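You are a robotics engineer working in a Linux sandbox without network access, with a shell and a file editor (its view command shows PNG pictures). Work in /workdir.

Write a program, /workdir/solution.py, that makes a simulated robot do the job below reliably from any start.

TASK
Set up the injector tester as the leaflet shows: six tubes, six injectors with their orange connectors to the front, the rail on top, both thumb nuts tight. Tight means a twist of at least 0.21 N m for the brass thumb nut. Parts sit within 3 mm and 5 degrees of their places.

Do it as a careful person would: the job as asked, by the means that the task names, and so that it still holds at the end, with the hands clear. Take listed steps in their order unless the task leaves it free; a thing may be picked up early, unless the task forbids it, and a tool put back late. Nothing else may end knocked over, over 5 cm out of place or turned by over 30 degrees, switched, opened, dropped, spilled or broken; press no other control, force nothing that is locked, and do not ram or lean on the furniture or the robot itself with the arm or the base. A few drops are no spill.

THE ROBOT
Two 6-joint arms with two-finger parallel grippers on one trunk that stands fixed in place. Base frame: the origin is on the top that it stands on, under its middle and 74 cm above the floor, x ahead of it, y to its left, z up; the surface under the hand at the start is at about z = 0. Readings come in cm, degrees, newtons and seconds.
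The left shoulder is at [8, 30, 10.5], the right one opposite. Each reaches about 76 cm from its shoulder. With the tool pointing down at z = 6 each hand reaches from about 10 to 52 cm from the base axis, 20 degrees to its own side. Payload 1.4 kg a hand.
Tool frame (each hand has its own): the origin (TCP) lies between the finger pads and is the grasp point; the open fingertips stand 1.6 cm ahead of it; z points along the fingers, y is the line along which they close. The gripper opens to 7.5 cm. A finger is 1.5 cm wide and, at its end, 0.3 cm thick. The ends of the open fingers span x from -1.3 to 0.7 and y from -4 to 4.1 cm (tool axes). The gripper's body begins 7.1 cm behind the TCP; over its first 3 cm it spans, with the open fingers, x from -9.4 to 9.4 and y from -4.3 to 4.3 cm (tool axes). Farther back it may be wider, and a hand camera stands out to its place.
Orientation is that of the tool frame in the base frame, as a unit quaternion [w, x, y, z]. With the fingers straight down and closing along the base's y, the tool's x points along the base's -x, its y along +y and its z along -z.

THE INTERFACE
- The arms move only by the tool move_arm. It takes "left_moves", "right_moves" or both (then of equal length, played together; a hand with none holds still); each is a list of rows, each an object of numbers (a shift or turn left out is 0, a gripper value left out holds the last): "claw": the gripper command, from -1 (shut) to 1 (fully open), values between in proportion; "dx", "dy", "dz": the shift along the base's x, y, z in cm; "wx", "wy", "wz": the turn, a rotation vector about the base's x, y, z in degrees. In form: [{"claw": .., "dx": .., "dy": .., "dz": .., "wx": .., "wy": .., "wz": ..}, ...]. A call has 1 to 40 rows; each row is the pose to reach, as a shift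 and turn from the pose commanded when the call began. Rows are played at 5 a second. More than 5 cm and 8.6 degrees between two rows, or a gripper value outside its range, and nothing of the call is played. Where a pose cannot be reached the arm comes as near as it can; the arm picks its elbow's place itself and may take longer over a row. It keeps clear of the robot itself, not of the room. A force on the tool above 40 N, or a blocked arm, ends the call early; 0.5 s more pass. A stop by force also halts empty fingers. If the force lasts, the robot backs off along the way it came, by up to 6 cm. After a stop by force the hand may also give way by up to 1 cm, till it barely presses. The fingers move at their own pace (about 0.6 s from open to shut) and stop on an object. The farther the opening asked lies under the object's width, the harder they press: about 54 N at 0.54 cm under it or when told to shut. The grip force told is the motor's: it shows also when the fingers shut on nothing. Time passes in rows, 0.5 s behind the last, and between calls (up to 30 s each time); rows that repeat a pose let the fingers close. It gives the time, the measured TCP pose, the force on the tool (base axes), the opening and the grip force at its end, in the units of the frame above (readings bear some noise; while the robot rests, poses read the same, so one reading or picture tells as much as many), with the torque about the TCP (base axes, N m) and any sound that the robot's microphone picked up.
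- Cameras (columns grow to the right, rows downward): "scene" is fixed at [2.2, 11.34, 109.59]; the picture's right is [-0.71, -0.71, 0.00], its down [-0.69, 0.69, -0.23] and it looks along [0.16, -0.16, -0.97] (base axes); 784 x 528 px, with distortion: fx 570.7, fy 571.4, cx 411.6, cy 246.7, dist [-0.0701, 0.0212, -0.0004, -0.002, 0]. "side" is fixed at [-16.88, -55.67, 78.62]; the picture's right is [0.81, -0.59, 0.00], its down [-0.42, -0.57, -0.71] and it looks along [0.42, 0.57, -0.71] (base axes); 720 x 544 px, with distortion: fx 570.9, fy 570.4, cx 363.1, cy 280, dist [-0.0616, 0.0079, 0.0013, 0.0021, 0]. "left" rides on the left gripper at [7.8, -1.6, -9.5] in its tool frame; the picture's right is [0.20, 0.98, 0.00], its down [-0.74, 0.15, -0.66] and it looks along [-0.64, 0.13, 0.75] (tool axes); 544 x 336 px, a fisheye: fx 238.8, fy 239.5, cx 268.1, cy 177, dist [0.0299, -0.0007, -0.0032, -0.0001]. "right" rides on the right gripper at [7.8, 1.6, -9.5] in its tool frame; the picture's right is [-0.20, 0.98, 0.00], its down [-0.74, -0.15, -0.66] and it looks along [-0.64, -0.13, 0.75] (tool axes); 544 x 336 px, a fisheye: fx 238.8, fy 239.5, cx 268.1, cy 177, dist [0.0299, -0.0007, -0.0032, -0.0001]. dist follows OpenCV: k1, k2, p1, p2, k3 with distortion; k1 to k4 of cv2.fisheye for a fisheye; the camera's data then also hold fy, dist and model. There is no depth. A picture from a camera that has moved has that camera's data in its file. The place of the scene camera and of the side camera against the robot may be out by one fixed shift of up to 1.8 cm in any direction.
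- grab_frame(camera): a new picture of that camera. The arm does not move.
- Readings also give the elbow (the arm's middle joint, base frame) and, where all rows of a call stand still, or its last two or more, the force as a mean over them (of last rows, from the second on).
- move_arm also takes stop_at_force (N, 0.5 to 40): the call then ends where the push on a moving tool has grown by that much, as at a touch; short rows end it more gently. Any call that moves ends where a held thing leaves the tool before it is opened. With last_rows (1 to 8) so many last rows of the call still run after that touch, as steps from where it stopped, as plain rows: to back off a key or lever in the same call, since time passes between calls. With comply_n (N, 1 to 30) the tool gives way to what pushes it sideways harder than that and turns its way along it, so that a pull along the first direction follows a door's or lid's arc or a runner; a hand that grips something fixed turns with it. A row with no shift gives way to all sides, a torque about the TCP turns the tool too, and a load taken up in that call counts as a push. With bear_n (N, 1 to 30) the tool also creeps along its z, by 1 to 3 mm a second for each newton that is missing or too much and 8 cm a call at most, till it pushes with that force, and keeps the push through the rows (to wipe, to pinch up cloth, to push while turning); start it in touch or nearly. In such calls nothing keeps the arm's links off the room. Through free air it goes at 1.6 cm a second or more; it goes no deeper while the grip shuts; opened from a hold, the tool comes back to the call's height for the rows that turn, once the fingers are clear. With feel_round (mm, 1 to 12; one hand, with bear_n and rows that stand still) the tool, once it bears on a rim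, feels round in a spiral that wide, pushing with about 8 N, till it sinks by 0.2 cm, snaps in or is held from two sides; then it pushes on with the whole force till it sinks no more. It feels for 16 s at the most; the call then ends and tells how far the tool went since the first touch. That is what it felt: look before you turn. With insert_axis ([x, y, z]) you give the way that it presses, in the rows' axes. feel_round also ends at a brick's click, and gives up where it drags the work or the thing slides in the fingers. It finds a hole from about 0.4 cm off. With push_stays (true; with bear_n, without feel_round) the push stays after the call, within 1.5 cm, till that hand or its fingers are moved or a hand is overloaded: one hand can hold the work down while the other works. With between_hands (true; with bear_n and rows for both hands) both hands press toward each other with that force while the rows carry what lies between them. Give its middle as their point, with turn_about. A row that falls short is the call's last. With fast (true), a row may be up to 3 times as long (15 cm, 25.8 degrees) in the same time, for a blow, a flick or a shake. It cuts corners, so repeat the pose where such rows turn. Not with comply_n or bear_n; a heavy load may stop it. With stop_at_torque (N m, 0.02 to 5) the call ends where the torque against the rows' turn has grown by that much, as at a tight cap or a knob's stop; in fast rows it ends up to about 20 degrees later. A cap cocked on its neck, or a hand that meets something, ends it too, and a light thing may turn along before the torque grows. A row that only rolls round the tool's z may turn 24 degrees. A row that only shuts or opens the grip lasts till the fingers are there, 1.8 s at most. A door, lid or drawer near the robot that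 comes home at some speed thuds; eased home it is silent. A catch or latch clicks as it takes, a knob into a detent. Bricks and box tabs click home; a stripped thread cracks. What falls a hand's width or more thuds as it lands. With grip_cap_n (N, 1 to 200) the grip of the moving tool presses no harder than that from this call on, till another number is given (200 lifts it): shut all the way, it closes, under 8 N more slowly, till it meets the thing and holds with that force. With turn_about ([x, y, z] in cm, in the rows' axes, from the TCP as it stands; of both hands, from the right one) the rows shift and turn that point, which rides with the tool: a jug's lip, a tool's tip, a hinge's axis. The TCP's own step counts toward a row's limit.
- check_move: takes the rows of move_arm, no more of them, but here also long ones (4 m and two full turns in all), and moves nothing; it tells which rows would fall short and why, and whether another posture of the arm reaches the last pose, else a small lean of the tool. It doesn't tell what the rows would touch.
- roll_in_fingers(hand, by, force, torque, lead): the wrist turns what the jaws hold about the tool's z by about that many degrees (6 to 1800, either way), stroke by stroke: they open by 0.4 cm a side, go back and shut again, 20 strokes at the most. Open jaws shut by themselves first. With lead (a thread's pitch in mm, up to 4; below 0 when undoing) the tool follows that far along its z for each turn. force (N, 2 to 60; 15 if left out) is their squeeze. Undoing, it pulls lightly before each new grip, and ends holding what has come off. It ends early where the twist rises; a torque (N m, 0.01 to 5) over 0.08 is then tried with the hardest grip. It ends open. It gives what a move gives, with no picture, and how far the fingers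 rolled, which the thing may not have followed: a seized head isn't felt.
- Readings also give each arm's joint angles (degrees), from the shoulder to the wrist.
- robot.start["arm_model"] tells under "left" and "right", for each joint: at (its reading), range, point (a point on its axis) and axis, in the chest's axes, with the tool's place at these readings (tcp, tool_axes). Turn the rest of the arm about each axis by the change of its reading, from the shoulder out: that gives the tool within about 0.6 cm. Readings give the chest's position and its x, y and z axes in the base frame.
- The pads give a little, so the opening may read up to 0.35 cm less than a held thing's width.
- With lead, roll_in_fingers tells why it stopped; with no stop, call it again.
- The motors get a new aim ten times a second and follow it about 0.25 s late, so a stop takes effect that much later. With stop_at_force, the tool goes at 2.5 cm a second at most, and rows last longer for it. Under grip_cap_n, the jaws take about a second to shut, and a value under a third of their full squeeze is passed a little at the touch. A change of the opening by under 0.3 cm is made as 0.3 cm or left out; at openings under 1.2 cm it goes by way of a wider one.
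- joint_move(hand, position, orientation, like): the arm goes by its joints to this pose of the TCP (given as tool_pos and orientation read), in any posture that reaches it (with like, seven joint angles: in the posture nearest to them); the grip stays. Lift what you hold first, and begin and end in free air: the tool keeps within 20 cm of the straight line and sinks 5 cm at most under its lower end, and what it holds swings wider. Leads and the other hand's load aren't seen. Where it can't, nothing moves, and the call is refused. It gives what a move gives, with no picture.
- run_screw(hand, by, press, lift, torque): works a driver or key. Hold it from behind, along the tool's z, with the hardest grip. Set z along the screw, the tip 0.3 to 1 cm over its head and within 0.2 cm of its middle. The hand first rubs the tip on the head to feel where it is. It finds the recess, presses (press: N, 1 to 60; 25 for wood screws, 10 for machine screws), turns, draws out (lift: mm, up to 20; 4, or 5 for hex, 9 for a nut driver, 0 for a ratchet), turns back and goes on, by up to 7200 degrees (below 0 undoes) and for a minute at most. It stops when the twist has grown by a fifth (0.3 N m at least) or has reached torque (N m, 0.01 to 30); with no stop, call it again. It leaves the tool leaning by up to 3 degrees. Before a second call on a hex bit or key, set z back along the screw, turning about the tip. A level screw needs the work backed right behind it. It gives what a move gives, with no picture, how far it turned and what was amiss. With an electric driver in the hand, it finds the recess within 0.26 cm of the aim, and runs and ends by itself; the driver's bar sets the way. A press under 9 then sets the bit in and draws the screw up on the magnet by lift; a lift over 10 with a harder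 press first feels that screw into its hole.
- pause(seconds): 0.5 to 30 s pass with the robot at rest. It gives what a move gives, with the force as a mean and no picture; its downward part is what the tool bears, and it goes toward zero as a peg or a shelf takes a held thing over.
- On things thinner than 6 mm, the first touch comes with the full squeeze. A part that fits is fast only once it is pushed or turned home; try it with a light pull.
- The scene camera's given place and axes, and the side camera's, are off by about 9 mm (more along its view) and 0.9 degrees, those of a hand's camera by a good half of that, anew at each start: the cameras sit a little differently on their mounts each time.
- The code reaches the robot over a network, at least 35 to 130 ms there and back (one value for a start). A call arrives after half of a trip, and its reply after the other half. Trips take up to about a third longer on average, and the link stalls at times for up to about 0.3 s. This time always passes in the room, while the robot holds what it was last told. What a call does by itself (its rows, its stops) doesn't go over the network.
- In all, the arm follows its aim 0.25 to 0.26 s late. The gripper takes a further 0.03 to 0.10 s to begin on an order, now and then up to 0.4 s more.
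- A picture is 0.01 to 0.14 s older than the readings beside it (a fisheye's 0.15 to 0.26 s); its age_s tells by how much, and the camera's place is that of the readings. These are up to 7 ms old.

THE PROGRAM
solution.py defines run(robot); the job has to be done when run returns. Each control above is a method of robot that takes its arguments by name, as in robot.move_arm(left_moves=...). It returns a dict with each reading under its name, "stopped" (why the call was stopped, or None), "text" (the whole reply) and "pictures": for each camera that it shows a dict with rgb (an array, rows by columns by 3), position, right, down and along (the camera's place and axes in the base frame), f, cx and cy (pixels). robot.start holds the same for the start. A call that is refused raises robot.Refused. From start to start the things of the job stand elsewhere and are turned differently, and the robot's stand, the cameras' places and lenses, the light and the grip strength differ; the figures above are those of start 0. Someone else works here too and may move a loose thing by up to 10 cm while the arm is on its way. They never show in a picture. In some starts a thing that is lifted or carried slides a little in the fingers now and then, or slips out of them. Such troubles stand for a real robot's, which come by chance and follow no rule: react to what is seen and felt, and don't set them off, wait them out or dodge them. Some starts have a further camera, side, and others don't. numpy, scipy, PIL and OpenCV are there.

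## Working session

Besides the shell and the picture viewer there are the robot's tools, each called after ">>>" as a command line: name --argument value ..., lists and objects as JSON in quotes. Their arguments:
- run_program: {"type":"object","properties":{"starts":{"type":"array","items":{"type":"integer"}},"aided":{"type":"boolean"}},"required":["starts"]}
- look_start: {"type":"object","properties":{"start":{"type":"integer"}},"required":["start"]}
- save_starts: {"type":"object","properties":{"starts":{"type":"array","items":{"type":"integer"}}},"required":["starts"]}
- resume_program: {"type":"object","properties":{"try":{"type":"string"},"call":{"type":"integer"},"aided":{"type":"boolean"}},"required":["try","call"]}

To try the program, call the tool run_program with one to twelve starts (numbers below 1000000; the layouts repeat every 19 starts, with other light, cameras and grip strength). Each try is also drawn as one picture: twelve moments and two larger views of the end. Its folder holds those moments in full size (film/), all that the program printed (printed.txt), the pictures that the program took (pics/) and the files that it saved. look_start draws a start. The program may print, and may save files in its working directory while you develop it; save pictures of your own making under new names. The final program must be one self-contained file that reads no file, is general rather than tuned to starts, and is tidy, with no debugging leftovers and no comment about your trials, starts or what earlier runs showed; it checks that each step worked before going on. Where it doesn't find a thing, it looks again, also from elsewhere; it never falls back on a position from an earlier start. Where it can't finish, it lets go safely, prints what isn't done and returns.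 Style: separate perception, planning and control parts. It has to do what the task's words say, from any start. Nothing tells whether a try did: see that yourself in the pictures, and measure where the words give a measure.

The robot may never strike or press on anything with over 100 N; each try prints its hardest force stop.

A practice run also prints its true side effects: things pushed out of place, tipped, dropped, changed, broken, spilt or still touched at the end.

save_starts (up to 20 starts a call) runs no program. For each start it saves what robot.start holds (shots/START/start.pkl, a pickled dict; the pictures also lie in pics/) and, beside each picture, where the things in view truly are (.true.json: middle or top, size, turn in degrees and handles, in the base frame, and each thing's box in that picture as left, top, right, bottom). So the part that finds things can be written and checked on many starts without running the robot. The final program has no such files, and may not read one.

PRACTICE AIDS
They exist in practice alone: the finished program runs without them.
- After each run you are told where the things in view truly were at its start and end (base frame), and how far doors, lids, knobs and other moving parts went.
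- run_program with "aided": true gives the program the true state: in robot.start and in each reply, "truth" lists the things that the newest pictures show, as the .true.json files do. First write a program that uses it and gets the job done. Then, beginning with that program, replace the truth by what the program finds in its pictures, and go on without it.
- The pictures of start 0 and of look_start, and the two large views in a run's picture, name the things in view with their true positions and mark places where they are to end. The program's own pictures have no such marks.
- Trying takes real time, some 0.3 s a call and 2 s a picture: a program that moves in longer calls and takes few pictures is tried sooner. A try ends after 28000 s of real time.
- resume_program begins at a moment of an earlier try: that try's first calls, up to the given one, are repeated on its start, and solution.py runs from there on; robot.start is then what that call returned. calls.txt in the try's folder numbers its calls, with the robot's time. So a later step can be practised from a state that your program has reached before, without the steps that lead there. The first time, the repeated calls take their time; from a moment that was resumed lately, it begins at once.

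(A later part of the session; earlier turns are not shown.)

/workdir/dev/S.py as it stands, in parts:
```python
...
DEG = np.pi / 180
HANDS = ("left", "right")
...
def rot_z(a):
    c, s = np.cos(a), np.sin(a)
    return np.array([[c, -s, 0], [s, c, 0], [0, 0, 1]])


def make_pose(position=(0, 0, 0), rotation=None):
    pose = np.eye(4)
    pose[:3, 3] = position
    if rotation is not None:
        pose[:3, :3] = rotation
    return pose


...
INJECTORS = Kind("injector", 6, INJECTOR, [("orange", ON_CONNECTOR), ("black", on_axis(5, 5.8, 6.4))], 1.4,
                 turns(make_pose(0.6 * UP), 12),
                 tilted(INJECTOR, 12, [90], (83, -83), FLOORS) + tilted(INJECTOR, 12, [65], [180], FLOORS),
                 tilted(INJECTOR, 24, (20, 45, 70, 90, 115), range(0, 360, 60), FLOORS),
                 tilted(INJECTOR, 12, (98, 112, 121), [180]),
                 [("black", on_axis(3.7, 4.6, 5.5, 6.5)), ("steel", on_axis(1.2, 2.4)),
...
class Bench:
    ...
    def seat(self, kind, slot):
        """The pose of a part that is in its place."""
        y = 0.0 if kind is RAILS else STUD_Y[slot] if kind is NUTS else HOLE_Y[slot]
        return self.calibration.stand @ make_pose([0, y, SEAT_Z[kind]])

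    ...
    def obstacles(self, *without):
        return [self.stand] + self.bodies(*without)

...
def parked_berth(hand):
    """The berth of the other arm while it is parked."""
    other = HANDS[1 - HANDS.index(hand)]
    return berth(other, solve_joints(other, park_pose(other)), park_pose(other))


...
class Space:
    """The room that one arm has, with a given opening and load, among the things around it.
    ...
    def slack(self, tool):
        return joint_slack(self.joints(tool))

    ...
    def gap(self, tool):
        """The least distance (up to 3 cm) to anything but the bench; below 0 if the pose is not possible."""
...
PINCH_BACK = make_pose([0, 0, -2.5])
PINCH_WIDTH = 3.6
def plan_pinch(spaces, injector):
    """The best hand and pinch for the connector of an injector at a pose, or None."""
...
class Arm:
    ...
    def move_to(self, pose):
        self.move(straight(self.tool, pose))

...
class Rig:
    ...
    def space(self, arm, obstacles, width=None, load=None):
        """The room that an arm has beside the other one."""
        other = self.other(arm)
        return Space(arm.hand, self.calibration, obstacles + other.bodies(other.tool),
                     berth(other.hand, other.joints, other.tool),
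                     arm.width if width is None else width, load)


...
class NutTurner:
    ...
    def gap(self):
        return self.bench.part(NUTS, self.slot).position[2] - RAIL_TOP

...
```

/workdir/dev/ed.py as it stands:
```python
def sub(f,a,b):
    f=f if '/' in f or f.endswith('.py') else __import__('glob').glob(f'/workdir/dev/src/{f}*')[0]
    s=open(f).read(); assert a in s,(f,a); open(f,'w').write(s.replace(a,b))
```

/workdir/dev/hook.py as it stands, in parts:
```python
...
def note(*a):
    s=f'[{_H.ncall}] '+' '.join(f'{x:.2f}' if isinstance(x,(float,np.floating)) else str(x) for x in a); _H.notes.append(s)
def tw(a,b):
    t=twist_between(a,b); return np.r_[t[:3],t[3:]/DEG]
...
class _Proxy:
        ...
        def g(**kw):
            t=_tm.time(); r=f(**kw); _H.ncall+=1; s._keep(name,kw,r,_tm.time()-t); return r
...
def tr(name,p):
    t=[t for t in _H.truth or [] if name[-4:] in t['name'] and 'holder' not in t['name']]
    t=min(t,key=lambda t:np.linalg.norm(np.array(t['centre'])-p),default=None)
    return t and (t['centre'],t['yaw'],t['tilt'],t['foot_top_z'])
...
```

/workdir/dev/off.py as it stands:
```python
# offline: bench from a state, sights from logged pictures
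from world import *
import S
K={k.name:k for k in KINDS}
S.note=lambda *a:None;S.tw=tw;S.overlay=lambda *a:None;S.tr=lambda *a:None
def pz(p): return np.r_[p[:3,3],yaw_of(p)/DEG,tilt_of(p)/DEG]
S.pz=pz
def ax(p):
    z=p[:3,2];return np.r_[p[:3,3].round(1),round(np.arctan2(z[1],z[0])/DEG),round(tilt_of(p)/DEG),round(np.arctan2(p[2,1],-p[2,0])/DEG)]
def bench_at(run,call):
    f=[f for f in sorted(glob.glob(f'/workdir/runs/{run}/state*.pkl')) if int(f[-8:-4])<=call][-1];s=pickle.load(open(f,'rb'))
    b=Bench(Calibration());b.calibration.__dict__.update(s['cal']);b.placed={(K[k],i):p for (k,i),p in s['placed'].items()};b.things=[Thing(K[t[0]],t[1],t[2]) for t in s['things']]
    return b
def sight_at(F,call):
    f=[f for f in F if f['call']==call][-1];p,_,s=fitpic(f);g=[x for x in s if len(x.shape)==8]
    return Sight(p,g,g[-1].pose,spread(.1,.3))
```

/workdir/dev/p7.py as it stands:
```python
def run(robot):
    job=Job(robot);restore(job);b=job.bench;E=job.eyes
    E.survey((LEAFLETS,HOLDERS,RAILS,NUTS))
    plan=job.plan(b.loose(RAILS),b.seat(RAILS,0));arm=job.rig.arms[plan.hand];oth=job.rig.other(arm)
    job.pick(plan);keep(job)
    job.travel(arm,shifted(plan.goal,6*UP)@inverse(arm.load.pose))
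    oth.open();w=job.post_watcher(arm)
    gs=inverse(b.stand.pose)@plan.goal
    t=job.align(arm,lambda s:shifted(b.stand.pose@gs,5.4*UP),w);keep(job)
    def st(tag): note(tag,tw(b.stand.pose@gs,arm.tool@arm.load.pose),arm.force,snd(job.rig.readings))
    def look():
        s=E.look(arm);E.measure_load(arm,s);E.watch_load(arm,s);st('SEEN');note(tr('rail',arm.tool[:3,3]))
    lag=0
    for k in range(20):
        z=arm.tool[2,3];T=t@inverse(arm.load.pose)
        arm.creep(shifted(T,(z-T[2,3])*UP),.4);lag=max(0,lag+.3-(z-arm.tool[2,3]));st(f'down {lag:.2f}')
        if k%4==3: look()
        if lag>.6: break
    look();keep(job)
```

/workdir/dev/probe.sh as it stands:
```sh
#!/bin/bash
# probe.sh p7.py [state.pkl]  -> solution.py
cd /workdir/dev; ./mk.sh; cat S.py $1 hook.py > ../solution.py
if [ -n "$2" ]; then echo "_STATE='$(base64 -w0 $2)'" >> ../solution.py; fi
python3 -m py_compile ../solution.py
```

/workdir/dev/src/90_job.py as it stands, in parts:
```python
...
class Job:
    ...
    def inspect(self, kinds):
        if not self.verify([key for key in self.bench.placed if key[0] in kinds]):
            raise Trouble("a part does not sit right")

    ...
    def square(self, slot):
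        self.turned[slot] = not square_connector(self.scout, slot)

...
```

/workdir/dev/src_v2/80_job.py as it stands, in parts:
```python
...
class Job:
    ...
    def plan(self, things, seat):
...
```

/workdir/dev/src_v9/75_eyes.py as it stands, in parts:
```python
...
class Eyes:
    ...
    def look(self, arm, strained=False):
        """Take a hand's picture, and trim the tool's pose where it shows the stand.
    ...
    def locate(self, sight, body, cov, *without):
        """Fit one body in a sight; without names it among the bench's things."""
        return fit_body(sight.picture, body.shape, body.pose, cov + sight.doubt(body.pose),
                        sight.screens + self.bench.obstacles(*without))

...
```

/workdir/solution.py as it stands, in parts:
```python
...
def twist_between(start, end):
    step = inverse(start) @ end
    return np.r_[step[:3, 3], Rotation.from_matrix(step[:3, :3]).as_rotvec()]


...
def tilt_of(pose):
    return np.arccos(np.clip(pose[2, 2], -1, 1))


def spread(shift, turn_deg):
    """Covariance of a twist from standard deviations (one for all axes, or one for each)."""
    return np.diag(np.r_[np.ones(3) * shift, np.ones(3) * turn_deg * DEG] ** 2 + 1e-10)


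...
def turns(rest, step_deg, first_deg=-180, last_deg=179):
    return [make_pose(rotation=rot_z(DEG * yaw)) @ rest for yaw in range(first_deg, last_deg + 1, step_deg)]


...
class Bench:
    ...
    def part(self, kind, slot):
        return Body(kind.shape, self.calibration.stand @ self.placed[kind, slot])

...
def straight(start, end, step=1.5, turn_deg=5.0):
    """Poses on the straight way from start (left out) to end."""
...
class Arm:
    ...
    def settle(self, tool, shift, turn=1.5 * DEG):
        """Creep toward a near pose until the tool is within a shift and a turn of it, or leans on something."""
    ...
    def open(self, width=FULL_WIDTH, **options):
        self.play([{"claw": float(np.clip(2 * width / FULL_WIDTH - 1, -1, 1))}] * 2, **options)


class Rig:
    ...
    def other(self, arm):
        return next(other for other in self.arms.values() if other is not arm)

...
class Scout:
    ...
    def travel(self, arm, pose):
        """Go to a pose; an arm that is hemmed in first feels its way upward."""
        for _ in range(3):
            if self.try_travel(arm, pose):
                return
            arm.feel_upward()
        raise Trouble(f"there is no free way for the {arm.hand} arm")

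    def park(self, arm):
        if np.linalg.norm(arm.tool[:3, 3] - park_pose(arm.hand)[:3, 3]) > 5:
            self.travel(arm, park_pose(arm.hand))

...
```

```bash
cd /workdir/dev; python3 - <<'E'
from ed import sub
sub('87','''        tool = bench.seat(INJECTORS, slot) @ make_pose(rotation=rot_z(lead)) @ pinch
''','''        tool = bench.seat(INJECTORS, slot) @ make_pose(rotation=rot_z(lead)) @ pinch
''')
E
./probe.sh p0.py ../runs/038_start1103/state0963.pkl; python3 - <<'E'
from off import *
out=[]
for run in sorted(glob.glob('../runs/038_*'))[::2]+['../runs/027_start104']:
    b=bench_at(run.split('/')[-1],9999);g=[]
    for slot in range(6):
        sp={h:Space(h,b.calibration,b.obstacles((INJECTORS,slot)),parked_berth(h),PINCH_WIDTH) for h in HANDS};p=plan_pinch(sp.values(),b.seat(INJECTORS,slot))
        g.append(p and round(float(min(sp[p[0]].gap(b.seat(INJECTORS,slot)@make_pose(rotation=rot_z(a*DEG))@p[1]@k) for a in(-3,3) for k in (np.eye(4),PINCH_BACK))),2))
    print(run[-4:],g)
E
sed -n '962,965p' ../runs/038_start1103/calls.txt | cut -c1-90
```

```text
1002 [-0.11, 0.36, 0.34, -0.17, 0.34, 0.15]
1042 [0.43, 0.43, 0.44, 0.45, 0.14, 0.35]
1065 [0.35, 0.33, 0.44, 0.45, 0.45, 0.43]
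1089 [-0.47, 0.21, 0.44, 0.45, 0.45, 0.43]
1103 [0.35, 0.39, 0.44, 0.45, 0.45, 0.43]
1121 [0.27, 0.43, 0.44, 0.45, 0.45, 0.15]
t104 [0.24, 0.34, -0.04, 0.35, 0.34, -0.16]
962 2209.0 s grab_frame
963 2211.0 s move_arm
964 2218.0 s move_arm
965 2219.0 s move_arm
```

```bash
cd /workdir/dev; python3 - <<'E'
from ed import sub
sub('87','''        lead = -np.sign(turn) * 3 * DEG if clear and excess > 0.035 else 0.0
        tool = bench.seat(INJECTORS, slot) @ make_pose(rotation=rot_z(lead)) @ pinch
''','''        seat = bench.seat(INJECTORS, slot)
        past = seat @ make_pose(rotation=rot_z(-np.sign(turn) * 3 * DEG)) @ pinch
        tool = past if clear and excess > 0.035 and space.gap(past) > 0.1 else seat @ pinch
''')
sub('87','''    arm, pinch = rig.arms[plan[0]], plan[1]
''','''    space, pinch = plan
    arm = rig.arms[space.hand]
''')
sub('87','arm.move_to(tool @ PINCH_BACK)','arm.move_to(seat @ pinch @ PINCH_BACK)')
sub('62','space.slack(tool)).hand, pinch','space.slack(tool)), pinch')
sub('62','"""The best hand and pinch for','"""The best of the hands\' spaces and the pinch for')
E
./probe.sh p0.py ../runs/038_start1103/state0963.pkl
```

```text
(no output)
```

>>> resume_program --try "038_start1103" --call 963 --aided true

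```text
start 1103: the program ran to its end; ended at 2420 s after 100 calls; force stops 0; side effects: none; picture: runs/039_start1103/film.png
truly, at the start (base frame, cm): measuring tube middle [20.3, 22.6, 5.0], turned -126.0 degrees; fuel injector middle [26.6, -25.2, 4.0], turned -83.0 degrees; measuring tube middle [27.7, 33.5, 5.0], turned -116.0 degrees; fuel injector middle [27.2, -30.2, 4.0], turned -83.0 degrees; measuring tube middle [15.8, 34.4, 5.0], turned 81.0 degrees; fuel injector middle [27.9, -35.2, 4.0], turned -83.0 degrees; measuring tube middle [40.2, 27.4, 5.0], turned 157.0 degrees; fuel injector middle [33.1, -24.4, 4.0], turned -83.0 degrees; measuring tube middle [46.0, 34.2, 5.0], turned -76.0 degrees; fuel injector middle [33.7, -29.4, 4.0], turned -83.0 degrees; measuring tube middle [34.4, 47.6, 5.0], turned -75.0 degrees; fuel injector middle [34.3, -34.3, 4.0], turned -83.0 degrees; red fuel rail middle [45.9, 5.5, 2.1], turned -85.0 degrees; brass thumb nut middle [48.0, 25.8, 1.0], turned -120.0 degrees; brass thumb nut middle [40.9, -21.4, 1.0], turned -86.0 degrees; injector holder middle [31.0, -29.7, 1.1], turned -83.0 degrees
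truly, at the end (base frame, cm): measuring tube middle [31.5, 7.3, 7.0], turned 173.0 degrees; fuel injector middle [30.7, 2.7, 13.8], turned -89.0 degrees; measuring tube middle [31.5, 16.5, 7.0], turned 144.0 degrees; fuel injector middle [30.7, -6.5, 13.8], turned -87.0 degrees; measuring tube middle [31.5, 2.7, 7.0], turned -68.0 degrees; fuel injector middle [30.7, 11.9, 13.8], turned -90.0 degrees; measuring tube middle [31.5, -1.9, 7.0], turned -3.0 degrees; fuel injector middle [30.7, 7.3, 13.8], turned -89.0 degrees; measuring tube middle [31.5, 11.9, 7.0], turned -154.0 degrees; fuel injector middle [30.7, 16.6, 13.8], turned -94.0 degrees; measuring tube middle [31.5, -6.5, 7.0], turned -172.0 degrees; fuel injector middle [30.7, -1.9, 13.8], turned -89.0 degrees; red fuel rail middle [31.5, 5.0, 18.0], turned -90.0 degrees; brass thumb nut middle [31.5, 20.2, 19.5], turned 90.0 degrees; brass thumb nut middle [31.5, -10.2, 19.5], turned -2.0 degrees
All steps are carried out.
 [100] calls 100 real 259.30 in calls 244.91
```

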